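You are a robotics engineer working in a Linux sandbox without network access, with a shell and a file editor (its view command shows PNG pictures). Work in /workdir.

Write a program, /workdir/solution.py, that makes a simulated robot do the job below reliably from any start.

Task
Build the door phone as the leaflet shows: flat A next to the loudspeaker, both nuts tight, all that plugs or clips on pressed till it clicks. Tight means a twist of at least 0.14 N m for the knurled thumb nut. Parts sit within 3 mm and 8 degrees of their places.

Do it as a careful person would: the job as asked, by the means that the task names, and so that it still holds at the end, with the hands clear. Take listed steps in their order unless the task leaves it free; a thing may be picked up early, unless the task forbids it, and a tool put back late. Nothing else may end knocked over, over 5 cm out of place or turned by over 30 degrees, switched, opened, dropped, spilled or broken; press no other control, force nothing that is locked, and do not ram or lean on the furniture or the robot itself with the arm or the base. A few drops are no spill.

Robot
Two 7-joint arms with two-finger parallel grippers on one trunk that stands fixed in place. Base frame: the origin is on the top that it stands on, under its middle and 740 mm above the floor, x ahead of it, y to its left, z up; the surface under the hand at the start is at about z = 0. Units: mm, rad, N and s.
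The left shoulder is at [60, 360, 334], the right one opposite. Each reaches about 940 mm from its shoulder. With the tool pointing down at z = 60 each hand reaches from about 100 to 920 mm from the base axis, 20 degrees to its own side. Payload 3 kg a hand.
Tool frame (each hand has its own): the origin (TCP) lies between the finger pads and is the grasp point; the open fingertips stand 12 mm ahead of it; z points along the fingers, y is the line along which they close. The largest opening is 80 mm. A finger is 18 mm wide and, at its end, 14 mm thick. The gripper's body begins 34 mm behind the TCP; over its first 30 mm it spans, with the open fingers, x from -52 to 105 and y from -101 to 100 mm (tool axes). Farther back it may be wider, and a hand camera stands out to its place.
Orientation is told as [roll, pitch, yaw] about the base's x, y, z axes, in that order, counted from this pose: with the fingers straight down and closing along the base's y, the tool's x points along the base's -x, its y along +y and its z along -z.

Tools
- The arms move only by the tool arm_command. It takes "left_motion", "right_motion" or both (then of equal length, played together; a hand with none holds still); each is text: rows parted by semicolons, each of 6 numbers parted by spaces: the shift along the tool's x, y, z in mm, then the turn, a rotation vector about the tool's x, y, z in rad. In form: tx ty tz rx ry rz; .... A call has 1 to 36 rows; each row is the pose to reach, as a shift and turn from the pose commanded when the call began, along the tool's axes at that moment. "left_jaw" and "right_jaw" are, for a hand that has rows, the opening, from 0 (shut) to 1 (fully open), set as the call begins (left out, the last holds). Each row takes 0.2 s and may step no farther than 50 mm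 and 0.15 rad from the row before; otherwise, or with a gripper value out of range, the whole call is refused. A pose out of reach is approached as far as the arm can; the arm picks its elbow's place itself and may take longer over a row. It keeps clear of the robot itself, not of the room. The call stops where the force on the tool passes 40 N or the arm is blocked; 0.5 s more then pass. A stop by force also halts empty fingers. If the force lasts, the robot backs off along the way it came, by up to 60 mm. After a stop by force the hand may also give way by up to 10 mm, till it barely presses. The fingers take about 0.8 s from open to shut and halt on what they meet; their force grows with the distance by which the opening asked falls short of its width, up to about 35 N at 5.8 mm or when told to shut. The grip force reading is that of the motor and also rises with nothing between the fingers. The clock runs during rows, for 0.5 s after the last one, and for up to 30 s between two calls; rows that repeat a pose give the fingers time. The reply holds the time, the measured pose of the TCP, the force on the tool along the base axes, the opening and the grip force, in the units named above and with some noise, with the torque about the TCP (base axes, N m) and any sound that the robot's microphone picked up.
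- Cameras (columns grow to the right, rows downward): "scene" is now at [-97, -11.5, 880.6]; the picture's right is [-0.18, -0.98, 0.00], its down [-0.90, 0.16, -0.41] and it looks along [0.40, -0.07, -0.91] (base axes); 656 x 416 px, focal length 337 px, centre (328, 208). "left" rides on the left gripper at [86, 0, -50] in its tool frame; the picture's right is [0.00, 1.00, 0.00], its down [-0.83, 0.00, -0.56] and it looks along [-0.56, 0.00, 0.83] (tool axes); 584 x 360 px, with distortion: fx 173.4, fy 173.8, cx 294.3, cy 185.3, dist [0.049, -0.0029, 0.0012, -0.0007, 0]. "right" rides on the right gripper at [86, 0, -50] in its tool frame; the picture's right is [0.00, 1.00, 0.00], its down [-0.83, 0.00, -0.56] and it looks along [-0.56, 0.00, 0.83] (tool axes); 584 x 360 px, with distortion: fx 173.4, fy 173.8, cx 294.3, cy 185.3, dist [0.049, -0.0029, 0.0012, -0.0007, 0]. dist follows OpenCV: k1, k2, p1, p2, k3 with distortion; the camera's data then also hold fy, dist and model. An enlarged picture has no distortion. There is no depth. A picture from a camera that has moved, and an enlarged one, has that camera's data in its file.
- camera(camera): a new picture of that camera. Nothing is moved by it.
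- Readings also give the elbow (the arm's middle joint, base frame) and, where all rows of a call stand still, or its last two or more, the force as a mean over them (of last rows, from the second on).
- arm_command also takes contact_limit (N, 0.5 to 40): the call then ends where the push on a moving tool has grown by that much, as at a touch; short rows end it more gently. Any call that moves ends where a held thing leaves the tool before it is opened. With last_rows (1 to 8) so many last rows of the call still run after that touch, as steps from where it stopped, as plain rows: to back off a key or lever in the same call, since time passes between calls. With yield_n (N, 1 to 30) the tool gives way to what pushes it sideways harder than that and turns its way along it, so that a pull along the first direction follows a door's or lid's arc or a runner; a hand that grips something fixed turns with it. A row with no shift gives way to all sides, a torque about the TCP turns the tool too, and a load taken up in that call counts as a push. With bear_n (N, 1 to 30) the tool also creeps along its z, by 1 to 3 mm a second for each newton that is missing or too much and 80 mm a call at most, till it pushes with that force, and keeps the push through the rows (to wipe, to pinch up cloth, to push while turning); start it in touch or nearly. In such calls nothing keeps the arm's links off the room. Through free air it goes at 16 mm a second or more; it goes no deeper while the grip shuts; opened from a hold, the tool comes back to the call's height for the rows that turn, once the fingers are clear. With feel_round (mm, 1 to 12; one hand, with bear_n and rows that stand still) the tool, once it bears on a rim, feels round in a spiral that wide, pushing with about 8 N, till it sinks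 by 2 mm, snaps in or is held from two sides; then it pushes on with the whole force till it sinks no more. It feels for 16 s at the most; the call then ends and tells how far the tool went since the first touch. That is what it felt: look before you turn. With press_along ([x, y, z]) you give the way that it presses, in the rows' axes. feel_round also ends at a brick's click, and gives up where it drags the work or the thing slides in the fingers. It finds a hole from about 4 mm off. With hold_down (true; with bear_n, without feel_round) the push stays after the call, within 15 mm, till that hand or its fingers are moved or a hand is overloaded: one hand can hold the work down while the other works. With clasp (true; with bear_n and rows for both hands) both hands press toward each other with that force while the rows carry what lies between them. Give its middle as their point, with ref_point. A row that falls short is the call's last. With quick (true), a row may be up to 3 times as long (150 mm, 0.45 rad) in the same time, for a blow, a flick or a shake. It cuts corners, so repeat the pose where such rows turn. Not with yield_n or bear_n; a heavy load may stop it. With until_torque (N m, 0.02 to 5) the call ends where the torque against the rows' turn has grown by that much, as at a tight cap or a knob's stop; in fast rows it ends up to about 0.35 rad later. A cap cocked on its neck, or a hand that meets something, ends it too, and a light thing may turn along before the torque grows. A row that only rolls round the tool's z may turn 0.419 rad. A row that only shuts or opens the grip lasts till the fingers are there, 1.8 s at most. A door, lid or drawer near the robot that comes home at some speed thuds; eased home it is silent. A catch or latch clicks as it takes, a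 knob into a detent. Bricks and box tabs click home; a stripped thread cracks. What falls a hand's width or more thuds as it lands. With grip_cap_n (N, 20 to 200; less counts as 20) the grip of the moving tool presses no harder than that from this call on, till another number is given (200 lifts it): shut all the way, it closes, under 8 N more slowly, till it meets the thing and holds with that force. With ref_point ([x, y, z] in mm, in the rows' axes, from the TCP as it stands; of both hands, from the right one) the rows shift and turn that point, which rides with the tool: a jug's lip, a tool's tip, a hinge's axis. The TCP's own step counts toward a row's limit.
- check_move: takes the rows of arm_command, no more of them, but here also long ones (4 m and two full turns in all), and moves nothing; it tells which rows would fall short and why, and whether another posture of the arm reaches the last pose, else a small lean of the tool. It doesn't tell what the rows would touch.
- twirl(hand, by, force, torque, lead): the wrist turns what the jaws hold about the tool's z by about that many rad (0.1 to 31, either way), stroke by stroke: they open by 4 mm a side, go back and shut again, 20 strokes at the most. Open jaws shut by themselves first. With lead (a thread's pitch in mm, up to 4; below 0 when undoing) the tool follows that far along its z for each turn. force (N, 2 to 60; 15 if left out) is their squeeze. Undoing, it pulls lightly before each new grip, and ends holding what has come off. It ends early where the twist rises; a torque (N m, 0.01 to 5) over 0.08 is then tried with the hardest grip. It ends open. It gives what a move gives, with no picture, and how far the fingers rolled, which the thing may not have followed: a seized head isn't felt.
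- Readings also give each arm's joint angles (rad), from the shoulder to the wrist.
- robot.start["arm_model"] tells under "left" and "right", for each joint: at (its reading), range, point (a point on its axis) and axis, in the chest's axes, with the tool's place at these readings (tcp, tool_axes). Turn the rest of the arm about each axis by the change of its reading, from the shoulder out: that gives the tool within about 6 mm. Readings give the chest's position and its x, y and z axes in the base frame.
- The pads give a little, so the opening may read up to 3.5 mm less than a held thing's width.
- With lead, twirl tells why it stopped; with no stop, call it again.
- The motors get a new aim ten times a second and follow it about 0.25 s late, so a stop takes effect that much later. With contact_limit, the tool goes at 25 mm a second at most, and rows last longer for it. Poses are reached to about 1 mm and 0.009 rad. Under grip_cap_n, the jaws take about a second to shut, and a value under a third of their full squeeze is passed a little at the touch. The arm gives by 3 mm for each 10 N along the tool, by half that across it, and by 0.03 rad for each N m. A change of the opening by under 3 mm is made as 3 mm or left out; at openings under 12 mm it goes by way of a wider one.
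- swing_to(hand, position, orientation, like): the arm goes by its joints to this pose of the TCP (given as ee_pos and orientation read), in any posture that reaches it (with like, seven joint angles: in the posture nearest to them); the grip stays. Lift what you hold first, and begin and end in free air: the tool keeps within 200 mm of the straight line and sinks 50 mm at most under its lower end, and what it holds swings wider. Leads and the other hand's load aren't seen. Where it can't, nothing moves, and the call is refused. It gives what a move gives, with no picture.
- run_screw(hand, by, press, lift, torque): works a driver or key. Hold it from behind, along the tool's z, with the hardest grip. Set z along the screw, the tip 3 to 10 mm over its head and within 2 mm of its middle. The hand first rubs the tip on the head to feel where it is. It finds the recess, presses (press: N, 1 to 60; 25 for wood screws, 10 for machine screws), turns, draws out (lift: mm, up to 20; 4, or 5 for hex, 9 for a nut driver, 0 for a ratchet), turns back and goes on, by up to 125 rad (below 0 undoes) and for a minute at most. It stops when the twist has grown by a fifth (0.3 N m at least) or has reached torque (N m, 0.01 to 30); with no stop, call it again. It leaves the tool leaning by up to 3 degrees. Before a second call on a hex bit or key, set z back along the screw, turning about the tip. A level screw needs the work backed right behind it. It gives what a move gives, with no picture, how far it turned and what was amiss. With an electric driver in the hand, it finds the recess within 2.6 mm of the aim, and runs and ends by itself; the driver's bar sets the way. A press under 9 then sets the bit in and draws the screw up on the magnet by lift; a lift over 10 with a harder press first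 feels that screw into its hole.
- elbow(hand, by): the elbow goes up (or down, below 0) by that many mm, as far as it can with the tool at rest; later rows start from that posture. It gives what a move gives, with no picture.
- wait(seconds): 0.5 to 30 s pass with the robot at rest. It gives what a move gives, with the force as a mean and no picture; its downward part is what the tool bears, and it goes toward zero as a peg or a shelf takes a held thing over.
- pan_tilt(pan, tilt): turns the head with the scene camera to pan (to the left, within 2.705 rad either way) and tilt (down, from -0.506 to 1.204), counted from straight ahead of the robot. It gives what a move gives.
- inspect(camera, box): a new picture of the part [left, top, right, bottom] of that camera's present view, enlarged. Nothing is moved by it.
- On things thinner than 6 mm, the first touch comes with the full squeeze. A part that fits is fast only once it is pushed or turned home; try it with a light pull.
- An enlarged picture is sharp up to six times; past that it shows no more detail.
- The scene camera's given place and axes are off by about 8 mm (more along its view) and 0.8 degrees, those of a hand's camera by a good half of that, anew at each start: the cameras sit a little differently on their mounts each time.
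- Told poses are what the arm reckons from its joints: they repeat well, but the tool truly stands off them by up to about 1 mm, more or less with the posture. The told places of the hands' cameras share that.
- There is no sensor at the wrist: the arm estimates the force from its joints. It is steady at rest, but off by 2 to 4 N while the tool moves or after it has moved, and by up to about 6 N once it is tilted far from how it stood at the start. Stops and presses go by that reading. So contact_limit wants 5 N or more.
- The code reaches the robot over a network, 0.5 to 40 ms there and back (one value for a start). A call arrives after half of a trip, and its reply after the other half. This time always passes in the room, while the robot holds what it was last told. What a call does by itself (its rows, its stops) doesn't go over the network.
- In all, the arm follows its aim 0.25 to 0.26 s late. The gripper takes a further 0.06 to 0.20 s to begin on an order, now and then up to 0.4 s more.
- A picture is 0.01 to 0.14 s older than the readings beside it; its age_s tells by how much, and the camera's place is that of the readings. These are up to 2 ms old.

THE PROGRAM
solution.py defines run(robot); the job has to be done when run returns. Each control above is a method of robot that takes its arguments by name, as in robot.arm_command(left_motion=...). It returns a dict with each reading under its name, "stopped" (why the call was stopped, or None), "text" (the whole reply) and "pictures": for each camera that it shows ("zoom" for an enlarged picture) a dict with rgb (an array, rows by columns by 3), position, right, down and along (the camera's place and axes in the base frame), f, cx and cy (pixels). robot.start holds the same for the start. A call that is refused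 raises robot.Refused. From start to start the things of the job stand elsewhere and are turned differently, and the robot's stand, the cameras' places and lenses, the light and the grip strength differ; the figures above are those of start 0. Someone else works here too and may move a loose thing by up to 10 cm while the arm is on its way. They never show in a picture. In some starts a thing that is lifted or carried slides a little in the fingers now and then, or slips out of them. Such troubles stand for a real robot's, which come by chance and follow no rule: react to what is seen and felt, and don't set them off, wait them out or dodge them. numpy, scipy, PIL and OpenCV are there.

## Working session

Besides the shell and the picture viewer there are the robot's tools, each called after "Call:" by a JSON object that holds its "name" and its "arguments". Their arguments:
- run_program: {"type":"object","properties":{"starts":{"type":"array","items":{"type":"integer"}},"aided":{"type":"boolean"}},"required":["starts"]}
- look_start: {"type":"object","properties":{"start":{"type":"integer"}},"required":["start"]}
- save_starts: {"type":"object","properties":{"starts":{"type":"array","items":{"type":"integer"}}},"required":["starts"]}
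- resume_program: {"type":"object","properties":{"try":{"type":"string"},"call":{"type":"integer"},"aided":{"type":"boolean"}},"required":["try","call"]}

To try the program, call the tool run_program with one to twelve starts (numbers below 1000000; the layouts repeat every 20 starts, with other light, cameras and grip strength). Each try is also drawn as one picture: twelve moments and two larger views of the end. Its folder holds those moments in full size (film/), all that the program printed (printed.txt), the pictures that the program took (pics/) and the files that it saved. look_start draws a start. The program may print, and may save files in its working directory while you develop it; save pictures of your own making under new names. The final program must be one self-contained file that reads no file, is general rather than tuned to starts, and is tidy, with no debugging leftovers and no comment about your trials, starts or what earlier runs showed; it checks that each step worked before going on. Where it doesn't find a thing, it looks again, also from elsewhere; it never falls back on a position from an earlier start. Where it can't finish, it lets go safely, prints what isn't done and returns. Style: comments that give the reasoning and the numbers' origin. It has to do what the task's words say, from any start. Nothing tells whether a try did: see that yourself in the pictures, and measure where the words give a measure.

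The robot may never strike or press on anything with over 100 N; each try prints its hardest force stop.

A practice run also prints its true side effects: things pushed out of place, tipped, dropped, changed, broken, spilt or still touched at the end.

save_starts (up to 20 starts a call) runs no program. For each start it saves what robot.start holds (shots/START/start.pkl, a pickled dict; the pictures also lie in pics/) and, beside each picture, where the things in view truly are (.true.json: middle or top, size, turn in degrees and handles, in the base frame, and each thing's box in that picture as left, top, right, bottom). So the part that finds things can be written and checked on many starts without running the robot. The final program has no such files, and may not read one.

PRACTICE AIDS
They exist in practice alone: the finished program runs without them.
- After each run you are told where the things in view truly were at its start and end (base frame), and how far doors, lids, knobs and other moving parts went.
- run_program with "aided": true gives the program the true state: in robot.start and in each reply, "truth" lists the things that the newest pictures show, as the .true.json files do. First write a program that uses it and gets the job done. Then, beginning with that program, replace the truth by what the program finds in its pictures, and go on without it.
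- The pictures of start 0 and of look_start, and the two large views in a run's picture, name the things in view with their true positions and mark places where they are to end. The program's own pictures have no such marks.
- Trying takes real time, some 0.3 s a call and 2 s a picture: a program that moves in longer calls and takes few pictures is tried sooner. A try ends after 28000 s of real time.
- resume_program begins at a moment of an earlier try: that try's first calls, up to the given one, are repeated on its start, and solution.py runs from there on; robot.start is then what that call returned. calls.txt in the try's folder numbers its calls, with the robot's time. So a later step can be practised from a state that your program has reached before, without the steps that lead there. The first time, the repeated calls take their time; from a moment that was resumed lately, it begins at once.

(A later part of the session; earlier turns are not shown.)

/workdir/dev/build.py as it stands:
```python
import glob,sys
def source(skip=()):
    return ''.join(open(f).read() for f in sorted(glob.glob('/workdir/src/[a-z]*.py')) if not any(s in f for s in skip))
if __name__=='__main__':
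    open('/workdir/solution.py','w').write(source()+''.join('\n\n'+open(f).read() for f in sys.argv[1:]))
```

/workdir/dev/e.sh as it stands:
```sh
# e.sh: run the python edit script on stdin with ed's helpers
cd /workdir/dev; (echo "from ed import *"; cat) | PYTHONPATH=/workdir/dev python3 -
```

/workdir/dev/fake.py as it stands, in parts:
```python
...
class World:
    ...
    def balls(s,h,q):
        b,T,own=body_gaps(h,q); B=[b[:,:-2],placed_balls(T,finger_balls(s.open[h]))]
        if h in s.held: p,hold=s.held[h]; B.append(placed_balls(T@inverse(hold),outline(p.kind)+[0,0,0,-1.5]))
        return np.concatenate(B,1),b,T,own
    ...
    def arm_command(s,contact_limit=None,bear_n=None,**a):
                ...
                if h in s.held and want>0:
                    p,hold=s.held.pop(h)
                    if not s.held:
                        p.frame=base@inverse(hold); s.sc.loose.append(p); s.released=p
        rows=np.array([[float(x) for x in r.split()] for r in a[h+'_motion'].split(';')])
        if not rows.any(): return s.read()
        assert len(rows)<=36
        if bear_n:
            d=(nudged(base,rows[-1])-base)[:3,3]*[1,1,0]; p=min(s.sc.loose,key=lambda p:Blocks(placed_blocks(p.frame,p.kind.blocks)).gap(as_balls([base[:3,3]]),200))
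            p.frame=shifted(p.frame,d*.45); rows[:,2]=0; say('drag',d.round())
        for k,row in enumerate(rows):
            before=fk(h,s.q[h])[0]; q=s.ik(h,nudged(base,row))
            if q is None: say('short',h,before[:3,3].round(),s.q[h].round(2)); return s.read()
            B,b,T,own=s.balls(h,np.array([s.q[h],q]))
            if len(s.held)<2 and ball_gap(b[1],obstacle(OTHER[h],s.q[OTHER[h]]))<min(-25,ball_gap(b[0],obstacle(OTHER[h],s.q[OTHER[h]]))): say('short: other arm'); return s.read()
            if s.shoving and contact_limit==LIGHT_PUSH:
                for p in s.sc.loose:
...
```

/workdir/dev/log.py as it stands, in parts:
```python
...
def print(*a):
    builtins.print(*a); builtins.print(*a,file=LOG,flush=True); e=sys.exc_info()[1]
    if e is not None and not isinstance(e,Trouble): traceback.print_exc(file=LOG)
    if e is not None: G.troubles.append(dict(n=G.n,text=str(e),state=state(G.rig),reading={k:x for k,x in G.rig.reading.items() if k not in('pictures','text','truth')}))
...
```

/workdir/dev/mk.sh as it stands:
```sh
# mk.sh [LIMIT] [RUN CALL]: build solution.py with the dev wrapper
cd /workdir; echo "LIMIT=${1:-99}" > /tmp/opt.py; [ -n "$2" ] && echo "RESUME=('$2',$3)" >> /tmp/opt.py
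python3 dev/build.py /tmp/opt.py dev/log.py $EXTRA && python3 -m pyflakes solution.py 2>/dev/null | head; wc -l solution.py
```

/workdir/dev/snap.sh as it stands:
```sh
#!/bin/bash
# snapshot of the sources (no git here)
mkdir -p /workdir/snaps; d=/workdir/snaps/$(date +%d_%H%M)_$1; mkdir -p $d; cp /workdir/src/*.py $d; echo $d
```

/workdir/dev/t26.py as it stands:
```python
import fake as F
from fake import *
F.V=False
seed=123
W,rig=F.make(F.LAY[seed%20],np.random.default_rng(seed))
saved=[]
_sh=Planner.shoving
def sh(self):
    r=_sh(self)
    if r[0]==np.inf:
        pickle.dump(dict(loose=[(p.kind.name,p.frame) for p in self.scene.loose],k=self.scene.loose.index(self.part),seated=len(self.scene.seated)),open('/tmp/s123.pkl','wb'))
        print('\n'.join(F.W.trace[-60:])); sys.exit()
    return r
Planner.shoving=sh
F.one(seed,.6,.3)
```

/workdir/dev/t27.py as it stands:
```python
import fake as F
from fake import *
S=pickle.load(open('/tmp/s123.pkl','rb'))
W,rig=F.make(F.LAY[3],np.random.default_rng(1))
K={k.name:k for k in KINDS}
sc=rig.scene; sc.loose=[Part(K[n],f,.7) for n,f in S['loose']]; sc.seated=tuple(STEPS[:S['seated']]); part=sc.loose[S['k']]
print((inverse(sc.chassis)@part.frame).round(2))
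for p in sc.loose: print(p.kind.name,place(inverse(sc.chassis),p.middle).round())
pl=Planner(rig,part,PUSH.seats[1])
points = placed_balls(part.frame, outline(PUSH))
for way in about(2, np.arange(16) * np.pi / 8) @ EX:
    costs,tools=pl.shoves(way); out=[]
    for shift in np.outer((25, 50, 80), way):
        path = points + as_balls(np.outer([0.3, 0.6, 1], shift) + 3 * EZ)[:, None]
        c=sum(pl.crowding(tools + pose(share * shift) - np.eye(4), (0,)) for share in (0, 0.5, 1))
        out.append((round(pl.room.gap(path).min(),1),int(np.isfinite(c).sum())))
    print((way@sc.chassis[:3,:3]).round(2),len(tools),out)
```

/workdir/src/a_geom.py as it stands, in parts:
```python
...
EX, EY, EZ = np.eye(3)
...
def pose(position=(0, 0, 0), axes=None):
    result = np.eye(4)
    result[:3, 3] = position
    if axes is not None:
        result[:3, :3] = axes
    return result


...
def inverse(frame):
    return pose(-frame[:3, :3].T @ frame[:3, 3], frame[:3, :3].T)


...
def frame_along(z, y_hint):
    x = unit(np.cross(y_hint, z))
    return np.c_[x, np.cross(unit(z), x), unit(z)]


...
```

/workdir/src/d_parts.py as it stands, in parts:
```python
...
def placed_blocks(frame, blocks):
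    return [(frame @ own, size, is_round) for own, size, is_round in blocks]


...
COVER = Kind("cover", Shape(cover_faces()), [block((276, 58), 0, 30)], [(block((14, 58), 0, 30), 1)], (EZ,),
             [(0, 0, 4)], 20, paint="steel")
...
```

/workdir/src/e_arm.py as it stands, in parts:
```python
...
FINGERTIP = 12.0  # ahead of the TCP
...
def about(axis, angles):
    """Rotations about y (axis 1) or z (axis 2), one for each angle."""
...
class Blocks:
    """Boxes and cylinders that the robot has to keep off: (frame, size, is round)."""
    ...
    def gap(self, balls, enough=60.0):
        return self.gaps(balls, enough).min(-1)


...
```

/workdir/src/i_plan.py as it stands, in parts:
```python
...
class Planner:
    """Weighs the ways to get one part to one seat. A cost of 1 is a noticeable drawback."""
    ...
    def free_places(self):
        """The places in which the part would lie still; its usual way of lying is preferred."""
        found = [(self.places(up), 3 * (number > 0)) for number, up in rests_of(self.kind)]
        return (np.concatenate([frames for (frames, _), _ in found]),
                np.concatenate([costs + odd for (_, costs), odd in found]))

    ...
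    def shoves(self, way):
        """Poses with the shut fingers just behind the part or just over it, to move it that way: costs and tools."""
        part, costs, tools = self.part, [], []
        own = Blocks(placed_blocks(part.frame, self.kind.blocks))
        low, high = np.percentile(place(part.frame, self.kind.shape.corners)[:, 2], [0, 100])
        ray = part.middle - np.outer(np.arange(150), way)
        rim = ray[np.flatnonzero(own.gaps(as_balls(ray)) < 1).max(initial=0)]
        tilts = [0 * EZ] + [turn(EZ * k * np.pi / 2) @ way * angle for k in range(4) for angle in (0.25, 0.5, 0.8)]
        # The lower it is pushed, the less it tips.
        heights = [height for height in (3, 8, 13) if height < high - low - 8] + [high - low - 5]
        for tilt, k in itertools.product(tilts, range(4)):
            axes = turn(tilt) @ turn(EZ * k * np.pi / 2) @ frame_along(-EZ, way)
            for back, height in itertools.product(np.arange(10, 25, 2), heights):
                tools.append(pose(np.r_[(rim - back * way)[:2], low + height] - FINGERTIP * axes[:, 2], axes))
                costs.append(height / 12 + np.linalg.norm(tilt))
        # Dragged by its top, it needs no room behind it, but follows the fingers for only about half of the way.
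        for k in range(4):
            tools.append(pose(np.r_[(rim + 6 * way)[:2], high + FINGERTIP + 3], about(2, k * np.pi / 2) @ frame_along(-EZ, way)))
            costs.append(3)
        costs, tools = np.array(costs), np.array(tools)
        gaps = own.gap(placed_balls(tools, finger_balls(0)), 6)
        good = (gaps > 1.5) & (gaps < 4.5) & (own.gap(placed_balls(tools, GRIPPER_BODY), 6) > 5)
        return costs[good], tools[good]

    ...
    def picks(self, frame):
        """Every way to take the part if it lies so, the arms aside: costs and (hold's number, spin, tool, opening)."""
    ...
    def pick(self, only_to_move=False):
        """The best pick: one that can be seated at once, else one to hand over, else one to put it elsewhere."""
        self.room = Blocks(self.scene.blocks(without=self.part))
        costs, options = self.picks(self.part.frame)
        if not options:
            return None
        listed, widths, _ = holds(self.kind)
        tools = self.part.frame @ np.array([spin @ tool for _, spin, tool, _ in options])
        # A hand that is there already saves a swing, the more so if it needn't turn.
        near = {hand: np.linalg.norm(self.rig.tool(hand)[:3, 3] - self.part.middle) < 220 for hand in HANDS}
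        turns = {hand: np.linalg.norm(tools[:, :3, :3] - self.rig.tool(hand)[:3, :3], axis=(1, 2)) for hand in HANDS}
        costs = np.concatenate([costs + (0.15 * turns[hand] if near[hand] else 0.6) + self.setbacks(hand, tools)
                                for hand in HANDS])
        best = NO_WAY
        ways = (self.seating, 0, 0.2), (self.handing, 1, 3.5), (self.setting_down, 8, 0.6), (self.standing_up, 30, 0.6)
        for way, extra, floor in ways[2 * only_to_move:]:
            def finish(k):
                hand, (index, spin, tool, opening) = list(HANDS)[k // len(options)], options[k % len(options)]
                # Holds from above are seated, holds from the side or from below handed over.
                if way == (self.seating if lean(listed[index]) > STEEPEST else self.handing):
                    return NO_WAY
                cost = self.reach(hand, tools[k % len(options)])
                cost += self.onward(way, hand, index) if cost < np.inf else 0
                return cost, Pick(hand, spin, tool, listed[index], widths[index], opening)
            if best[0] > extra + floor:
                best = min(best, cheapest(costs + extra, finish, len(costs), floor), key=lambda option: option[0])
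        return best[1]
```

```bash
cd /workdir && bash dev/e.sh <<'EOF'
sub('src/i_plan.py',('''        for way, extra, floor in ways[2 * only_to_move:]:
            def finish(k):''','''        for way, extra, floor in ways[2:3] if only_to_move else ways:
            def finish(k):'''))
EOF
cd dev; OPENBLAS_NUM_THREADS=1 timeout 500 python3 fake.py 123 124 .6 .3 v > /tmp/f123.txt; sed -n 70,125p /tmp/f123.txt; tail -1 /tmp/f123.txt
```

```text
 262 ===== bell push
 262 take
 264 MOVED bell push [ 388. -108.   15.] -> [ 388. -108.   15.]
 265 make_room [ 388. -108.   15.]
 265 take
 268   now [ 388. -108.   15.]
 268 TROUBLE bell push: the bell push can't be shoved either
 268 take
 275 gripped left lean 15/105 open +12.0
 277 set_down [ 390. -281.   26.]
 283 take
 290 gripped left lean 0/90 open +12.0
 292 hand_over
 299 gripped right lean 51/0 open +10.0
 301 seat_part
 308 ===== bell push
 308 hunt
 310 MOVED bell push [ 388. -108.   15.] -> [ 388. -108.   15.]
 310 take
 312 make_room [ 389. -108.   15.]
 312   now [ 388. -108.   15.]
 312 TROUBLE bell push: the bell push can't be shoved either
 312 hunt
 314 take
 316 make_room [ 388. -108.   16.]
 316   now [ 388. -108.   15.]
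 316 TROUBLE bell push: the bell push can't be shoved either
 316 hunt
 318 take
 320 make_room [ 388. -108.   15.]
 320   now [ 388. -108.   15.]
 320 TROUBLE bell push: the bell push can't be shoved either
 320 hunt
 322 take
 324 make_room [ 388. -108.   16.]
 324   now [ 388. -108.   15.]
 324 TROUBLE bell push: the bell push can't be shoved either
 324 hunt
 326 take
 328 make_room [ 388. -108.   16.]
 328   now [ 388. -108.   15.]
 328 TROUBLE bell push: the bell push can't be shoved either
 328 hunt
 330 take
 332 make_room [ 388. -108.   15.]
 332   now [ 388. -108.   15.]
 332 TROUBLE bell push: the bell push can't be shoved either
 332 hunt
 337 take
 339 make_room [ 388. -108.   16.]
 339 take
 342   now [ 388. -108.   15.]
 342 TROUBLE bell push: the bell push can't be shoved either
 342 hunt
 344 take
 346 make_room [ 388. -108.   16.]
seed 123 fails 2 calls 697 swings 179 round 0 shoves 21 120s
```

```bash
cd /workdir/dev && OPENBLAS_NUM_THREADS=1 python3 t26.py >/dev/null; cat >> t27.py <<'EOF'
c=[p for p in sc.loose if p.kind is COVER][0]; print((inverse(sc.chassis)@c.frame).round(2))
print('gap',Blocks(placed_blocks(c.frame,COVER.blocks)).gap(points))
p2=Planner(rig,c,COVER.seats[0]); print(len(p2.free_places[0]),len(p2.picks(c.frame)[1]))
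EOF
OPENBLAS_NUM_THREADS=1 python3 t27.py | sed 's/np.float64//g'
```

```text
[[ -0.    -0.32   0.95  24.8 ]
 [ -0.01  -0.95  -0.32 101.89]
 [  1.    -0.01   0.     6.3 ]
 [  0.     0.     0.     1.  ]]
cover [ -0. 135.  15.]
lens bezel [407.  73.  -4.]
thumb nut [171. 146.   8.]
thumb nut [275. 104.   7.]
rain hood [-276.  145.   26.]
bell push [346.  29.   7.]
bell push [37. 98.  6.]
[-0.  1. -0.] 168 [((-14.7), 0), ((-14.8), 0), ((-14.8), 0)]
[-0.39  0.92 -0.  ] 160 [((-14.6), 0), ((-14.8), 0), ((-14.8), 0)]
[-0.71  0.71 -0.  ] 174 [((-12.6), 0), ((-14.8), 0), ((-14.8), 0)]
[-0.92  0.38 -0.  ] 176 [((-8.8), 0), ((-13.0), 0), ((-14.8), 0)]
[-1. -0. -0.] 146 [((0.8), 0), ((0.8), 0), ((0.7), 0)]
[-0.92 -0.39 -0.  ] 178 [((2.9), 0), ((2.9), 0), ((2.9), 0)]
[-0.71 -0.71  0.  ] 176 [((2.9), 0), ((2.9), 0), ((-2.1), 0)]
[-0.38 -0.92  0.  ] 148 [((2.9), 0), ((2.9), 0), ((-4.7), 0)]
[ 0. -1.  0.] 168 [((2.9), 0), ((1.9), 0), ((-5.2), 0)]
[ 0.39 -0.92  0.  ] 160 [((2.9), 0), ((2.9), 0), ((-4.7), 0)]
[ 0.71 -0.71  0.  ] 174 [((2.9), 0), ((2.9), 0), ((-2.1), 0)]
[ 0.92 -0.38  0.  ] 176 [((2.9), 0), ((2.9), 0), ((2.9), 0)]
[1. 0. 0.] 146 [((0.8), 0), ((0.8), 0), ((0.8), 0)]
[0.92 0.39 0.  ] 178 [((-8.8), 0), ((-13.0), 0), ((-14.8), 0)]
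[ 0.71  0.71 -0.  ] 176 [((-12.5), 0), ((-14.8), 0), ((-14.8), 0)]
[ 0.38  0.92 -0.  ] 148 [((-14.6), 0), ((-14.8), 0), ((-14.8), 0)]
[[  1.    -0.    -0.    -0.33]
 [  0.     1.    -0.   135.1 ]
 [  0.     0.     1.     0.2 ]
 [  0.     0.     0.     1.  ]]
gap 0.77862548828125
0 1991
```

```bash
cd /workdir && bash dev/e.sh <<'EOF'
sub('src/i_plan.py',('''        for k in range(4):
            tools.append(pose(np.r_[(rim + 6 * way)[:2], high + FINGERTIP + 3], about(2, k * np.pi / 2) @ frame_along(-EZ, way)))
            costs.append(3)
''','''        for k, ahead, aside in itertools.product(range(4), (6, 14, 20), (0, -7, 7)):
            spot = rim + ahead * way + aside * np.cross(EZ, way)
            tools.append(pose([*spot[:2], high + FINGERTIP + 3], about(2, k * np.pi / 2) @ frame_along(-EZ, way)))
            costs.append(2.5 + (ahead + abs(aside)) / 12)
'''))
EOF
cd dev; OPENBLAS_NUM_THREADS=1 timeout 500 python3 fake.py 123 124 .6 .3 v > /tmp/f123.txt; sed -n 70,110p /tmp/f123.txt; tail -1 /tmp/f123.txt
```

```text
 262 ===== bell push
 262 take
 264 MOVED bell push [ 388. -108.   15.] -> [ 388. -108.   15.]
 265 make_room [ 388. -108.   15.]
 265 take
 274 drag [-25.   0.  -0.]
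 275   now [ 388. -108.   15.]
 275 take
 282 gripped left lean 15/105 open +12.0
 284 set_down [ 390. -281.   26.]
 290 take
 297 gripped left lean 0/90 open +12.0
 299 hand_over
 306 gripped right lean 51/0 open +10.0
 308 seat_part
 315 ===== bell push
 315 hunt
 317 MOVED bell push [ 388. -108.   15.] -> [ 388. -108.   15.]
 317 take
 319 make_room [ 389. -108.   15.]
 325 touch [ 0.5 -2.5] [ 382. -108.   49.]
 326   now [ 388. -108.   15.]
 326 hunt
 328 take
 330 make_room [ 388. -108.   16.]
 335 touch [-0.1 -2.9] [ 375. -108.   48.]
 336   now [ 388. -108.   15.]
 336 hunt
 338 take
 340 make_room [ 388. -108.   15.]
 346 touch [ 0.7 -2.3] [ 375. -108.   49.]
 347   now [ 388. -108.   15.]
 347 hunt
 349 take
 351 make_room [ 388. -108.   16.]
 357 touch [ 0.  -2.8] [ 376. -103.   48.]
 358   now [ 388. -108.   15.]
 358 hunt
 360 take
 362 make_room [ 388. -108.   16.]
 367 touch [-0.  -2.8] [ 376. -103.   48.]
seed 123 fails 2 calls 772 swings 205 round 0 shoves 27 146s
```

```bash
cd /workdir/dev && grep -c "for k, ahead, aside" ../src/i_plan.py && sed -i 's/\.gap(as_balls(\[base\[:3,3\]\]),200))/.gap(as_balls([base[:3,3]-15*EZ]),200))/' fake.py && grep -n "15\*EZ" fake.py | cut -c1-80; OPENBLAS_NUM_THREADS=1 timeout 500 python3 fake.py 123 124 .6 .3 v > /tmp/f123.txt; sed -n 70,110p /tmp/f123.txt; tail -1 /tmp/f123.txt
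```

```text
1
98:            d=(nudged(base,rows[-1])-base)[:3,3]*[1,1,0]; p=min(s.sc.loose,ke
 262 ===== bell push
 262 take
 264 MOVED bell push [ 388. -108.   15.] -> [ 388. -108.   15.]
 265 make_room [ 388. -108.   15.]
 265 take
 274 drag [-25.   0.  -0.]
 275   now [ 377. -108.   15.]
 275 take
 282 gripped left lean 15/105 open +12.0
 284 set_down [ 390. -281.   26.]
 290 take
 297 gripped left lean 0/90 open +12.0
 299 hand_over
 306 gripped right lean 51/0 open +10.0
 308 seat_part
 315 ===== bell push
 315 hunt
 317 MOVED bell push [ 377. -108.   15.] -> [ 387. -109.   15.]
 317 take
 319 make_room [ 387. -109.   15.]
 326 drag [-25.   0.  -0.]
 327   now [ 375. -109.   15.]
 327 hunt
 329 take
 335 gripped left lean 0/90 open +12.0
 337 set_down [ 390. -283.   25.]
 343 take
 350 gripped left lean 0/90 open +12.0
 352 hand_over
 359 gripped right lean 51/0 open +10.0
 361 seat_part
 368 ===== cover
 368 take
 376 gripped left lean 0/0 open +12.0
 378 seat_part
 381 touch [ 0.1 -2.1] [290. -70.  74.]
 381 TROUBLE cover: something is in the way of the cover
 381 seat_part
 386 touch [ 0.3 -2. ] [290. -70.  74.]
 386 TROUBLE cover: something is in the way of the cover
 386 seat_part
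seed 123 fails 1 calls 661 swings 141 round 0 shoves 2 108s
```

```bash
cd /workdir/dev && sed -i 's/B.append(placed_balls(T@inverse(hold),outline(p.kind)+\[0,0,0,-1.5\]))/B.append(placed_balls(T@inverse(hold),as_balls(p.kind.shape.points[::len(p.kind.shape.points)\/\/40])+[0,0,0,-1.5]))/' fake.py && grep -c "len(p.kind.shape.points)//40" fake.py
(OPENBLAS_NUM_THREADS=1 timeout 520 python3 fake.py 123 127 .6 .3 > /tmp/f1.txt 2>&1 &) ; OPENBLAS_NUM_THREADS=1 timeout 520 python3 fake.py 127 131 .6 .3 > /tmp/f2.txt 2>&1; sleep 5; cut -c1-260 /tmp/f1.txt /tmp/f2.txt
cd /workdir; bash dev/snap.sh outline; bash dev/mk.sh
```

```text
1
seed 123 fails 0 calls 503 swings 106 round 0 shoves 2 115s
seed 124 fails 0 calls 445 swings 114 round 0 shoves 2 75s
seed 125 fails 0 calls 376 swings 80 round 0 shoves 0 91s
seed 126 fails 0 calls 420 swings 89 round 0 shoves 1 46s
seed 127 fails 0 calls 500 swings 117 round 0 shoves 0 130s
seed 128 fails 0 calls 399 swings 80 round 0 shoves 1 67s
129/0 camera module ok calls 18 0s [('rows', -1.8)] ['MOVED camera module [319. 330.  24.] -> [319. 330.  24.]'] []
seed 129 fails 0 calls 425 swings 92 round 0 shoves 0 57s
seed 130 fails 0 calls 352 swings 69 round 0 shoves 0 74s
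/workdir/snaps/03_0112_outline
2886 solution.py
```

Call:
{"name": "run_program", "arguments": {"starts": [111,112,113,114,115,116,117,118], "aided": true}}

```text
start 111: the program ran to its end; ended at 1128 s after 632 calls; force stops 0; side effects: none; picture: runs/043_start111/film.png
truly, at the start (base frame, mm): round loudspeaker middle [361.0, 276.0, 17.0], turned -60.0 degrees; red name plate middle [385.0, -265.0, 22.0], turned -117.0 degrees; yellow name plate middle [361.0, -319.0, 13.0], turned 79.0 degrees; teal name plate middle [352.0, -138.0, 22.0], turned -91.0 degrees; door phone cover middle [475.0, 80.0, 24.0], turned -90.0 degrees; camera module middle [357.0, 335.0, 24.0], turned 25.0 degrees; fob reader middle [241.0, 234.0, 11.0], turned 14.0 degrees; knurled thumb nut middle [430.0, -84.0, 17.0], turned -12.0 degrees; knurled thumb nut middle [425.0, -176.0, 17.0], turned 26.0 degrees; lens bezel middle [258.0, -302.0, 6.0], turned 4.0 degrees; rain hood middle [456.0, 332.0, 35.0], turned -27.0 degrees; door phone leaflet middle [638.0, 62.0, 133.0], turned -89.0 degrees; green job board middle [390.0, 80.0, 9.0], turned -90.0 degrees; door phone chassis middle [340.0, 80.0, 30.0], turned -90.0 degrees; orange t-shirt middle [461.0, 569.0, 46.0], its own corners (two of the hem, then the upper outer ends) [[505.0, 668.0, 2.0], [485.0, 635.0, 1.0], [421.0, 665.0, 30.0], [436.0, 666.0, 4.0]], the middle of its top edge [439.0, 510.0, 78.0], 12% lying open
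truly, at the end (base frame, mm): red name plate middle [349.0, 89.0, 33.0], turned -90.0 degrees; yellow name plate middle [349.0, 57.0, 33.0], turned -90.0 degrees; teal name plate middle [349.0, 25.0, 33.0], turned -90.0 degrees; door phone cover middle [341.0, 81.0, 28.0], turned -90.0 degrees; steel bell push middle [325.0, 25.0, 33.0], turned -45.0 degrees; steel bell push middle [325.0, 89.0, 33.0], turned 149.0 degrees; steel bell push middle [325.0, 57.0, 33.0], turned 164.0 degrees; knurled thumb nut middle [340.0, -41.0, 50.0], turned 159.0 degrees; knurled thumb nut middle [341.0, 203.0, 50.0], turned -63.0 degrees; lens bezel middle [341.0, 171.0, 49.0], turned -101.0 degrees; rain hood middle [341.0, 190.0, 39.0], turned -90.0 degrees
name plate A: the name plate A didn't go in
The door phone is built.

start 112: the program ran to its end; ended at 1077 s after 604 calls; force stops 0; side effects: none; picture: runs/043_start112/film.png
truly, at the start (base frame, mm): round loudspeaker middle [375.0, 261.0, 17.0], turned -153.0 degrees; red name plate middle [406.0, -329.0, 13.0], turned -125.0 degrees; yellow name plate middle [398.0, -187.0, 22.0], turned 139.0 degrees; teal name plate middle [305.0, -110.0, 23.0], turned -90.0 degrees; door phone cover middle [475.0, 80.0, 24.0], turned -90.0 degrees; camera module middle [242.0, 201.0, 19.0], turned 52.0 degrees; fob reader middle [212.0, 296.0, 10.0], turned 180.0 degrees; steel bell push middle [415.0, 22.0, 15.0], turned 56.0 degrees; steel bell push middle [435.0, -234.0, 15.0], turned -145.0 degrees; knurled thumb nut middle [402.0, -116.0, 17.0], turned -8.0 degrees; knurled thumb nut middle [435.0, -180.0, 17.0], turned -90.0 degrees; lens bezel middle [428.0, -286.0, 12.0], turned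 -21.0 degrees; rain hood middle [465.0, 327.0, 35.0], turned -93.0 degrees; orange t-shirt middle [461.0, 569.0, 46.0], its own corners (two of the hem, then the upper outer ends) [[505.0, 668.0, 2.0], [485.0, 635.0, 1.0], [421.0, 665.0, 30.0], [436.0, 666.0, 4.0]], the middle of its top edge [439.0, 510.0, 78.0], 12% lying open; door phone leaflet middle [638.0, 61.0, 133.0], turned -90.0 degrees; green job board middle [390.0, 80.0, 9.0], turned -90.0 degrees
truly, at the end (base frame, mm): round loudspeaker middle [340.0, 129.0, 27.0], turned 15.0 degrees; red name plate middle [349.0, 89.0, 33.0], turned -90.0 degrees; yellow name plate middle [349.0, 57.0, 33.0], turned -90.0 degrees; teal name plate middle [349.0, 26.0, 33.0], turned -90.0 degrees; door phone cover middle [341.0, 81.0, 28.0], turned -90.0 degrees; steel bell push middle [325.0, 25.0, 33.0], turned 134.0 degrees; steel bell push middle [325.0, 57.0, 33.0], turned -164.0 degrees; steel bell push middle [325.0, 89.0, 33.0], turned -165.0 degrees; knurled thumb nut middle [341.0, -41.0, 50.0], turned -31.0 degrees; knurled thumb nut middle [340.0, 203.0, 50.0], turned 54.0 degrees; lens bezel middle [340.0, 171.0, 49.0], turned -175.0 degrees; rain hood middle [340.0, 190.0, 39.0], turned -90.0 degrees
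The door phone is built.

start 113: the program ran to its end; ended at 1237 s after 646 calls; force stops 0; side effects: none; picture: runs/043_start113/film.png
truly, at the start (base frame, mm): round loudspeaker middle [281.0, 231.0, 17.0], turned -95.0 degrees; red name plate middle [293.0, -355.0, 7.0], turned 10.0 degrees; yellow name plate middle [319.0, -194.0, 22.0], turned -47.0 degrees; teal name plate middle [440.0, -152.0, 22.0], turned -159.0 degrees; door phone cover middle [420.0, 64.0, 24.0], turned -92.0 degrees; camera module middle [194.0, 256.0, 19.0], turned -143.0 degrees; fob reader middle [270.0, 345.0, 20.0], turned -90.0 degrees; steel bell push middle [399.0, -133.0, 15.0], turned 66.0 degrees; steel bell push middle [284.0, -298.0, 15.0], turned 103.0 degrees; steel bell push middle [351.0, -252.0, 16.0], turned 166.0 degrees; knurled thumb nut middle [357.0, -130.0, 17.0], turned -13.0 degrees; knurled thumb nut middle [386.0, -221.0, 17.0], turned -168.0 degrees; lens bezel middle [360.0, -385.0, 6.0], turned -106.0 degrees; rain hood middle [357.0, 350.0, 35.0], turned 151.0 degrees; door phone leaflet middle [583.0, 30.0, 133.0], turned -90.0 degrees
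truly, at the end (base frame, mm): red name plate middle [299.0, 39.0, 33.0], turned -90.0 degrees; yellow name plate middle [299.0, 7.0, 33.0], turned -90.0 degrees; teal name plate middle [299.0, -25.0, 33.0], turned -90.0 degrees; door phone cover middle [291.0, 31.0, 28.0], turned -90.0 degrees; steel bell push middle [275.0, 39.0, 33.0], turned -15.0 degrees; steel bell push middle [275.0, 7.0, 33.0], turned -166.0 degrees; steel bell push middle [275.0, -25.0, 33.0], turned -14.0 degrees; knurled thumb nut middle [290.0, -91.0, 50.0], turned 123.0 degrees; knurled thumb nut middle [291.0, 153.0, 50.0], turned 137.0 degrees; lens bezel middle [291.0, 121.0, 49.0], turned 89.0 degrees; rain hood middle [291.0, 140.0, 39.0], turned -90.0 degrees
The door phone is built.

start 114: the program ran to its end; ended at 2339 s after 1099 calls; force stops 19, the hardest at 1183 N; side effects: none; picture: runs/043_start114/film.png
truly, at the start (base frame, mm): round loudspeaker middle [320.0, 220.0, 17.0], turned -90.0 degrees; red name plate middle [375.0, -248.0, 22.0], turned -26.0 degrees; yellow name plate middle [289.0, -369.0, 13.0], turned 85.0 degrees; teal name plate middle [341.0, -148.0, 22.0], turned 12.0 degrees; door phone cover middle [475.0, 30.0, 24.0], turned -90.0 degrees; camera module middle [322.0, 377.0, 24.0], turned -148.0 degrees; fob reader middle [212.0, 227.0, 10.0], turned 77.0 degrees; steel bell push middle [401.0, -143.0, 16.0], turned -76.0 degrees; steel bell push middle [336.0, -225.0, 16.0], turned 128.0 degrees; steel bell push middle [341.0, -367.0, 7.0], turned 135.0 degrees; knurled thumb nut middle [461.0, -188.0, 17.0], turned 92.0 degrees; knurled thumb nut middle [435.0, -230.0, 17.0], turned -90.0 degrees; lens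 bezel middle [449.0, -373.0, 6.0], turned 151.0 degrees; rain hood middle [398.0, 264.0, 35.0], turned 119.0 degrees; door phone leaflet middle [637.0, 9.0, 133.0], turned -91.0 degrees; green job board middle [390.0, 30.0, 9.0], turned -90.0 degrees
truly, at the end (base frame, mm): round loudspeaker middle [340.0, 79.0, 27.0], turned -59.0 degrees; yellow name plate middle [349.0, 7.0, 32.0], turned -89.0 degrees; teal name plate middle [349.0, -25.0, 33.0], turned -89.0 degrees; door phone cover middle [292.0, 0.0, 44.0], turned -148.0 degrees; camera module middle [338.0, 121.0, 36.0], turned -89.0 degrees; fob reader middle [341.0, -61.0, 30.0], turned -90.0 degrees; steel bell push middle [325.0, -25.0, 33.0], turned -3.0 degrees; knurled thumb nut middle [461.0, -188.0, 17.0], turned 92.0 degrees; knurled thumb nut middle [435.0, -230.0, 17.0], turned -90.0 degrees; lens bezel middle [449.0, -373.0, 6.0], turned 151.0 degrees; rain hood middle [398.0, 264.0, 35.0], turned 119.0 degrees
cover: the cover slipped out of the fingers
cover: the cover doesn't sit in the fingers as it should
cover: the cover slipped out of the fingers
cover: the cover isn't where it seemed to be
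cover: the cover isn't where it seemed to be
cover: the cover can't be found
cover: the cover isn't where it seemed to be
cover: the cover can't be found
cover: the cover can't be found
cover: the cover can't be found
cover: the cover can't be found
cover: the cover can't be found
cover: the cover can't be found
cover: the cover can't be found
cover: the cover can't be found
cover: the cover can't be found
cover: the cover can't be found
cover: the cover can't be found
cover: the cover can't be found
cover: the cover can't be found
Stopped: gave up on the cover.
Not built in: cover, thumb nut, thumb nut, lens bezel, rain hood.

start 115: the program ran to its end; ended at 1197 s after 657 calls; force stops 0; side effects: none; picture: runs/043_start115/film.png
truly, at the start (base frame, mm): round loudspeaker middle [270.0, 220.0, 17.0], turned -90.0 degrees; red name plate middle [387.0, -358.0, 13.0], turned 78.0 degrees; yellow name plate middle [322.0, -325.0, 22.0], turned 132.0 degrees; teal name plate middle [255.0, -160.0, 23.0], turned -90.0 degrees; door phone cover middle [425.0, 30.0, 24.0], turned -90.0 degrees; camera module middle [184.0, 175.0, 15.0], turned 9.0 degrees; fob reader middle [299.0, 350.0, 19.0], turned -3.0 degrees; steel bell push middle [343.0, 73.0, 16.0], turned 2.0 degrees; steel bell push middle [309.0, -197.0, 16.0], turned 60.0 degrees; steel bell push middle [278.0, -200.0, 15.0], turned 27.0 degrees; knurled thumb nut middle [356.0, -135.0, 17.0], turned 57.0 degrees; knurled thumb nut middle [377.0, -213.0, 17.0], turned -25.0 degrees; lens bezel middle [390.0, -318.0, 15.0], turned 37.0 degrees; rain hood middle [428.0, 313.0, 35.0], turned -6.0 degrees; door phone leaflet middle [586.0, 31.0, 133.0], turned -90.0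 degrees; orange t-shirt middle [411.0, 519.0, 46.0], its own corners (two of the hem, then the upper outer ends) [[455.0, 618.0, 2.0], [435.0, 585.0, 1.0], [371.0, 615.0, 30.0], [386.0, 616.0, 4.0]], the middle of its top edge [389.0, 460.0, 78.0], 12% lying open
truly, at the end (base frame, mm): red name plate middle [301.0, 38.0, 33.0], turned -90.0 degrees; yellow name plate middle [300.0, 6.0, 33.0], turned -90.0 degrees; teal name plate middle [300.0, -26.0, 33.0], turned -90.0 degrees; door phone cover middle [292.0, 30.0, 28.0], turned -90.0 degrees; steel bell push middle [276.0, 6.0, 33.0], turned 15.0 degrees; steel bell push middle [276.0, -26.0, 33.0], turned -50.0 degrees; steel bell push middle [276.0, 38.0, 33.0], turned -14.0 degrees; knurled thumb nut middle [291.0, 152.0, 50.0], turned -75.0 degrees; knurled thumb nut middle [291.0, -92.0, 50.0], turned 26.0 degrees; lens bezel middle [292.0, 120.0, 49.0], turned -82.0 degrees; rain hood middle [291.0, 139.0, 39.0], turned -90.0 degrees
thumb nut: the thumb nut isn't where it seemed to be
The door phone is built.

start 116: the program ran to its end; ended at 1313 s after 737 calls; force stops 0; side effects: none; picture: runs/043_start116/film.png
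truly, at the start (base frame, mm): round loudspeaker middle [299.0, 61.0, 17.0], turned -171.0 degrees; red name plate middle [292.0, -364.0, 22.0], turned -92.0 degrees; yellow name plate middle [250.0, -498.0, 7.0], turned 31.0 degrees; teal name plate middle [408.0, -338.0, 22.0], turned -151.0 degrees; door phone cover middle [375.0, -120.0, 24.0], turned -90.0 degrees; camera module middle [159.0, -100.0, 24.0], turned -129.0 degrees; fob reader middle [255.0, 211.0, 19.0], turned -156.0 degrees; steel bell push middle [306.0, -292.0, 15.0], turned -168.0 degrees; steel bell push middle [257.0, -443.0, 15.0], turned -129.0 degrees; knurled thumb nut middle [335.0, -320.0, 17.0], turned -90.0 degrees; knurled thumb nut middle [335.0, -380.0, 17.0], turned -90.0 degrees; lens bezel middle [340.0, -515.0, 6.0], turned -138.0 degrees; rain hood middle [285.0, 136.0, 35.0], turned -94.0 degrees; door phone leaflet middle [533.0, -120.0, 133.0], turned -90.0 degrees; green job board middle [290.0, -120.0, 9.0], turned -90.0 degrees; door phone chassis middle [240.0, -120.0, 30.0], turned -90.0 degrees
truly, at the end (base frame, mm): red name plate middle [249.0, -112.0, 33.0], turned -90.0 degrees; yellow name plate middle [249.0, -144.0, 33.0], turned -90.0 degrees; teal name plate middle [249.0, -176.0, 33.0], turned -90.0 degrees; door phone cover middle [241.0, -120.0, 28.0], turned -90.0 degrees; steel bell push middle [225.0, -144.0, 33.0], turned 136.0 degrees; steel bell push middle [225.0, -112.0, 33.0], turned -30.0 degrees; steel bell push middle [225.0, -176.0, 33.0], turned 14.0 degrees; knurled thumb nut middle [240.0, -242.0, 50.0], turned 161.0 degrees; knurled thumb nut middle [240.0, 2.0, 50.0], turned 52.0 degrees; lens bezel middle [241.0, -30.0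, 49.0], turned -48.0 degrees; rain hood middle [240.0, -11.0, 39.0], turned -90.0 degrees
fob reader: the fob reader isn't where it seemed to be
The door phone is built.

start 117: the program ran to its end; ended at 1167 s after 649 calls; force stops 0; side effects: none; picture: runs/043_start117/film.png
truly, at the start (base frame, mm): round loudspeaker middle [329.0, 285.0, 17.0], turned 100.0 degrees; red name plate middle [302.0, -255.0, 22.0], turned 58.0 degrees; yellow name plate middle [289.0, -189.0, 22.0], turned -40.0 degrees; teal name plate middle [372.0, -133.0, 22.0], turned 174.0 degrees; door phone cover middle [450.0, 80.0, 24.0], turned -91.0 degrees; camera module middle [221.0, 177.0, 15.0], turned -125.0 degrees; fob reader middle [238.0, 278.0, 13.0], turned -148.0 degrees; steel bell push middle [502.0, 4.0, 15.0], turned -122.0 degrees; steel bell push middle [400.0, -193.0, 15.0], turned 141.0 degrees; knurled thumb nut middle [446.0, -109.0, 17.0], turned -56.0 degrees; knurled thumb nut middle [435.0, -180.0, 17.0], turned -90.0 degrees; lens bezel middle [250.0, -342.0, 6.0], turned -11.0 degrees; rain hood middle [505.0, 353.0, 35.0], turned -78.0 degrees; door phone leaflet middle [633.0, 80.0, 133.0], turned -90.0 degrees; green job board middle [390.0, 80.0, 9.0], turned -90.0 degrees; door phone chassis middle [340.0, 80.0, 30.0], turned -90.0 degrees
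truly, at the end (base frame, mm): round loudspeaker middle [341.0, 128.0, 27.0], turned 73.0 degrees; red name plate middle [349.0, 88.0, 33.0], turned -90.0 degrees; yellow name plate middle [349.0, 56.0, 33.0], turned -90.0 degrees; teal name plate middle [349.0, 24.0, 33.0], turned -90.0 degrees; door phone cover middle [341.0, 80.0, 28.0], turned -90.0 degrees; steel bell push middle [325.0, 89.0, 33.0], turned 151.0 degrees; steel bell push middle [325.0, 25.0, 33.0], turned 76.0 degrees; steel bell push middle [325.0, 57.0, 33.0], turned -166.0 degrees; knurled thumb nut middle [340.0, -41.0, 50.0], turned -75.0 degrees; knurled thumb nut middle [341.0, 203.0, 50.0], turned 132.0 degrees; lens bezel middle [341.0, 170.0, 49.0], turned -86.0 degrees; rain hood middle [341.0, 190.0, 39.0], turned -90.0 degrees
rain hood: the rain hood doesn't sit in the fingers as it should
rain hood: the rain hood doesn't sit in the fingers as it should
rain hood: the rain hood doesn't sit in the fingers as it should
rain hood: the rain hood doesn't sit in the fingers as it should
rain hood: the rain hood doesn't sit in the fingers as it should
The door phone is built.

start 118: the program ran to its end; ended at 1082 s after 577 calls; force stops 0; side effects: none; picture: runs/043_start118/film.png
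truly, at the start (base frame, mm): round loudspeaker middle [352.0, 231.0, 17.0], turned -171.0 degrees; red name plate middle [401.0, -247.0, 22.0], turned -15.0 degrees; yellow name plate middle [400.0, -377.0, 13.0], turned -2.0 degrees; teal name plate middle [401.0, -49.0, 22.0], turned -103.0 degrees; door phone cover middle [475.0, 30.0, 24.0], turned -90.0 degrees; camera module middle [360.0, 360.0, 24.0], turned 161.0 degrees; fob reader middle [246.0, 269.0, 15.0], turned 97.0 degrees; steel bell push middle [464.0, -140.0, 15.0], turned 163.0 degrees; steel bell push middle [367.0, -314.0, 15.0], turned -154.0 degrees; steel bell push middle [337.0, -364.0, 7.0], turned -30.0 degrees; knurled thumb nut middle [402.0, -146.0, 17.0], turned 157.0 degrees; knurled thumb nut middle [452.0, -221.0, 17.0], turned -1.0 degrees; lens bezel middle [440.0, -376.0, 6.0], turned -36.0 degrees; rain hood middle [436.0, 336.0, 35.0], turned 62.0 degrees; door phone leaflet middle [639.0, 44.0, 133.0], turned -90.0 degrees; green job board middle [390.0, 30.0, 9.0], turned -90.0 degrees
truly, at the end (base frame, mm): red name plate middle [349.0, 38.0, 33.0], turned -90.0 degrees; yellow name plate middle [349.0, 6.0, 33.0], turned -90.0 degrees; teal name plate middle [349.0, -25.0, 33.0], turned -90.0 degrees; door phone cover middle [341.0, 30.0, 28.0], turned -90.0 degrees; steel bell push middle [325.0, 7.0, 33.0], turned 14.0 degrees; steel bell push middle [325.0, 39.0, 33.0], turned -121.0 degrees; steel bell push middle [325.0, -25.0, 33.0], turned -48.0 degrees; knurled thumb nut middle [340.0, -91.0, 50.0], turned -104.0 degrees; knurled thumb nut middle [341.0, 153.0, 50.0], turned -93.0 degrees; lens bezel middle [341.0, 120.0, 49.0], turned -97.0 degrees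; rain hood middle [341.0, 140.0, 39.0], turned -90.0 degrees
The door phone is built.
```

```bash
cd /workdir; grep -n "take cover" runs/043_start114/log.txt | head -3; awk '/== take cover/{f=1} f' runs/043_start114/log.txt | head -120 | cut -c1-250
```

```text
171: 445  603 == take cover (879s)
182: 464  626 == take cover (913s)
197: 522  740 == take cover (1095s)
 445  603 == take cover (879s)
 449  610 look r True True 0.70 [474.8  29.8  23.8] moved 0.6 err[-0.2 -0.2 -0.2] tilt 0/0 yaw -89/-90
 451  612 look r False True 0.69 [474.8  29.9  23.6] moved 0.2 err[-0.2 -0.1 -0.4] tilt 0/0 yaw -89/-90
 454  617 gripped r w58.0/58 open +12.0 lean 0/0 [ 0.    0.   30.75]
 457  619 hold 0.84 change [ 0.1  -0.68  0.03  0.    0.    0.  ] err[-0.6  0.  -0.4] tilt 0/0 yaw -89/-90
 457  619 == seat_part cover (899s)
 459  620 hold 0.84 change [ 0.27 -0.03 -0.31 -0.   -0.    0.  ] err[-0.9 -0.1 -0.4] tilt 0/0 yaw -89/-90
 460  620 chassis [340.16  30.27   8.97] change [ 0.6  -0.05 -0.15] 0.71/1318
 461  623 > arm_c r [344.7  32.2  93.1] F [0.2 0.7 0.4] stopped in row 3 (right hand): the held thing left the tool; the commanded pose is now the measured one
cover: the cover slipped out of the fingers
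 461  623 == hunt  (908s)
 464  626 == take cover (913s)
 467  630 look r True True 0.77 [408.5  32.3  24.9] moved 0.9 err[ 0.5  0.3 -1.1] tilt 0/3 yaw -90/-90
 473  638 look l True True 0.65 [408.5  32.8  24.7] moved 0.6 err[ 0.5  0.8 -1.3] tilt 0/3 yaw -90/-90
 475  640 look l False True 0.60 [408.2  32.7  24.9] moved 0.4 err[ 0.2  0.7 -1.1] tilt 0/3 yaw -90/-90
 478  646 gripped l w58.3/58 open +9.0 lean 45/44 [ 6.15  0.   37.42]
cover: the cover doesn't sit in the fingers as it should
 481  648 == seat_part cover (939s)
 483  649 hold 0.45 change [-6.76  1.01  5.38  0.01  0.16 -0.02] err[-2.   3.7  4.2] tilt 9/4 yaw -90/-94
 484  649 chassis [339.76  31.4    9.2 ] change [-1.13 -0.39  0.23] 0.59/1265
 485  653 > arm_c l [340.5  23.8  97.5] F [0.8 0.3 0.8] stopped in row 3 (left hand): the held thing left the tool; the commanded pose is now the measured one
cover: the cover slipped out of the fingers
 485  653 == hunt  (949s)
 503  664 survey: missing ['cover'] low []
 519  736 > swing l [228.9 650.1 272.4] F [-0.5 -0.4  1.3] stopped (left hand): the force on the tool passed its limit at 348 N (the readings are from after the stop); the commanded pose is now the measured one
 522  740 survey: missing [] low [('cover', 0.31)]
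 522  740 == take cover (1095s)
 527  767 look l True False 0.31 [232.7 575.7  15. ] moved 0.0 err[-59.3 575.7 -29. ] tilt 0/18 yaw 0/-148
cover: the cover isn't where it seemed to be
 527  767 == hunt  (1116s)
 545  785 survey: missing ['cover'] low []
 547  802 > swing l [229.3 650.4 272.5] F [ 2.9 -1.5  1.1] stopped (left hand): the force on the tool passed its limit at 242 N (the readings are from after the stop); the commanded pose is now the measured one
 564  846 survey: missing [] low [('cover', 0.32)]
 564  846 == take cover (1242s)
 569  873 look l True False 0.32 [254.7 -62.   26.4] moved 0.0 err[-37.3 -62.  -17.6] tilt 17/18 yaw 89/-148
cover: the cover isn't where it seemed to be
 569  873 == hunt  (1262s)
 587  888 survey: missing ['cover'] low []
 608  957 > swing l [234.2 661.7 270.7] F [ 0.6 -0.1  1.2] stopped (left hand): the force on the tool passed its limit at 309 N (the readings are from after the stop); the commanded pose is now the measured one
 608  957 survey: missing ['cover'] low []
cover: the cover can't be found
 608  957 == hunt  (1394s)
 623  982 survey: missing ['cover'] low []
 633 1024 > swing l [224.7 652.6 270.2] F [2.2 0.2 4.6] stopped (left hand): the force on the tool passed its limit at 346 N (the readings are from after the stop); the commanded pose is now the measured one
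 642 1045 survey: missing [] low [('cover', 0.3)]
 642 1045 == take cover (1522s)
 646 1071 look l True False 0.30 [276.5 576.   15. ] moved 0.0 err[-15.5 576.  -29. ] tilt 0/18 yaw -179/-148
cover: the cover isn't where it seemed to be
 646 1071 == hunt  (1540s)
 663 1082 survey: missing ['cover'] low [('rain hood', 0.43)]
 673 1134 > swing l [228.4 650.8 272.8] F [ 0.  -0.5  1.1] stopped (left hand): the force on the tool passed its limit at 254 N (the readings are from after the stop); the commanded pose is now the measured one
 682 1155 survey: missing ['cover'] low [('rain hood', 0.43)]
cover: the cover can't be found
 682 1155 == hunt  (1663s)
 698 1181 survey: missing ['cover'] low [('rain hood', 0.39)]
 708 1233 > swing l [227.7 651.7 273. ] F [-0.9  0.2 -0.1] stopped (left hand): the force on the tool passed its limit at 337 N (the readings are from after the stop); the commanded pose is now the measured one
 717 1254 survey: missing ['cover'] low [('rain hood', 0.39)]
cover: the cover can't be found
 717 1254 == hunt  (1798s)
 733 1282 survey: missing ['cover'] low []
 743 1333 > swing l [229.4 649.6 272.6] F [ 2.2 -2.4  0.8] stopped (left hand): the force on the tool passed its limit at 251 N (the readings are from after the stop); the commanded pose is now the measured one
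 752 1354 survey: missing ['cover'] low []
cover: the cover can't be found
 752 1354 == hunt  (1932s)
 768 1386 survey: missing ['cover'] low []
 778 1430 > swing l [228.5 651.  272.7] F [-1.2 -1.3 -1.4] stopped (left hand): the force on the tool passed its limit at 269 N (the readings are from after the stop); the commanded pose is now the measured one
 787 1452 survey: missing ['cover'] low []
cover: the cover can't be found
 787 1452 == hunt  (2053s)
 803 1479 survey: missing ['cover'] low []
 813 1522 > swing l [228.8 650.7 272.5] F [ 1.5 -0.7  0. ] stopped (left hand): the force on the tool passed its limit at 255 N (the readings are from after the stop); the commanded pose is now the measured one
 822 1544 survey: missing ['cover'] low []
cover: the cover can't be found
 822 1544 == hunt  (2178s)
 838 1574 survey: missing ['cover'] low []
 848 1617 > swing l [229.1 650.1 272.8] F [-0.6 -0.8  2.4] stopped (left hand): the force on the tool passed its limit at 247 N (the readings are from after the stop); the commanded pose is now the measured one
 857 1641 survey: missing ['cover'] low []
cover: the cover can't be found
 857 1641 == hunt  (2303s)
 873 1672 survey: missing ['cover'] low []
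 883 1715 > swing l [224.8 652.3 276.9] F [ 0.7 -0.8 -2.3] stopped (left hand): the force on the tool passed its limit at 1183 N (the readings are from after the stop); the commanded pose is now the measured one
 892 1737 survey: missing ['cover'] low []
cover: the cover can't be found
 892 1737 == hunt  (2423s)
 908 1766 survey: missing ['cover'] low []
 918 1811 > swing l [224.5 654.5 270.3] F [ 2.  -6.1 12.8] stopped (left hand): the force on the tool passed its limit at 302 N (the readings are from after the stop); the commanded pose is now the measured one
 919 1811 > swing l [226.2 654.6 271.3] F [ 0.8 -2.5  3.4] stopped (left hand): the force on the tool passed its limit at 103 N (the readings are from after the stop); the commanded pose is now the measured one
 925 1827 survey: missing ['cover'] low []
cover: the cover can't be found
 925 1827 == hunt  (2545s)
 941 1856 survey: missing ['cover'] low []
 951 1900 > swing l [230.  649.7 272.3] F [ 1.4 -0.9  1. ] stopped (left hand): the force on the tool passed its limit at 412 N (the readings are from after the stop); the commanded pose is now the measured one
 960 1923 survey: missing ['cover'] low []
cover: the cover can't be found
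 960 1923 == hunt  (2670s)
 976 1954 survey: missing ['cover'] low []
 986 1997 > swing l [228.7 650.  273. ] F [ 0.6 -1.2 -0.5] stopped (left hand): the force on the tool passed its limit at 259 N (the readings are from after the stop); the commanded pose is now the measured one
 995 2019 survey: missing ['cover'] low []
cover: the cover can't be found
 995 2019 == hunt  (2794s)
1011 2047 survey: missing ['cover'] low []
1021 2094 > swing l [225.1 652.8 271.3] F [  4.8 -11.1  18. ] stopped (left hand): the force on the tool passed its limit at 334 N (the readings are from after the stop); the commanded pose is now the measured one
1022 2094 > swing l [224.9 653.3 271.2] F [ 2.4 -2.   1.7] stopped (left hand): the force on the tool passed its limit at 47 N (the readings are from after the stop); the commanded pose is now the measured one
1028 2108 survey: missing ['cover'] low []
cover: the cover can't be found
1028 2108 == hunt  (2919s)
1044 2139 survey: missing ['cover'] low []
1054 2184 > swing l [227.7 650.8 272.4] F [ 0.9 -1.8  0.5] stopped (left hand): the force on the tool passed its limit at 256 N (the readings are from after the stop); the commanded pose is now the measured one
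1063 2205 survey: missing ['cover'] low []
cover: the cover can't be found
1063 2205 == hunt  (3051s)
1079 2237 survey: missing ['cover'] low [('rain hood', 0.43)]
1089 2295 > swing l [228.9 650.2 272.9] F [ 0.3 -2.8  3. ] stopped (left hand): the force on the tool passed its limit at 272 N (the readings are from after the stop); the commanded pose is now the measured one
1098 2317 survey: missing ['cover'] low [('rain hood', 0.43)]
cover: the cover can't be found
Stopped: gave up on the cover.
Not built in: cover, thumb nut, thumb nut, lens bezel, rain hood.
1099 2339 end (3214s) cpu 1128s 517MB
```

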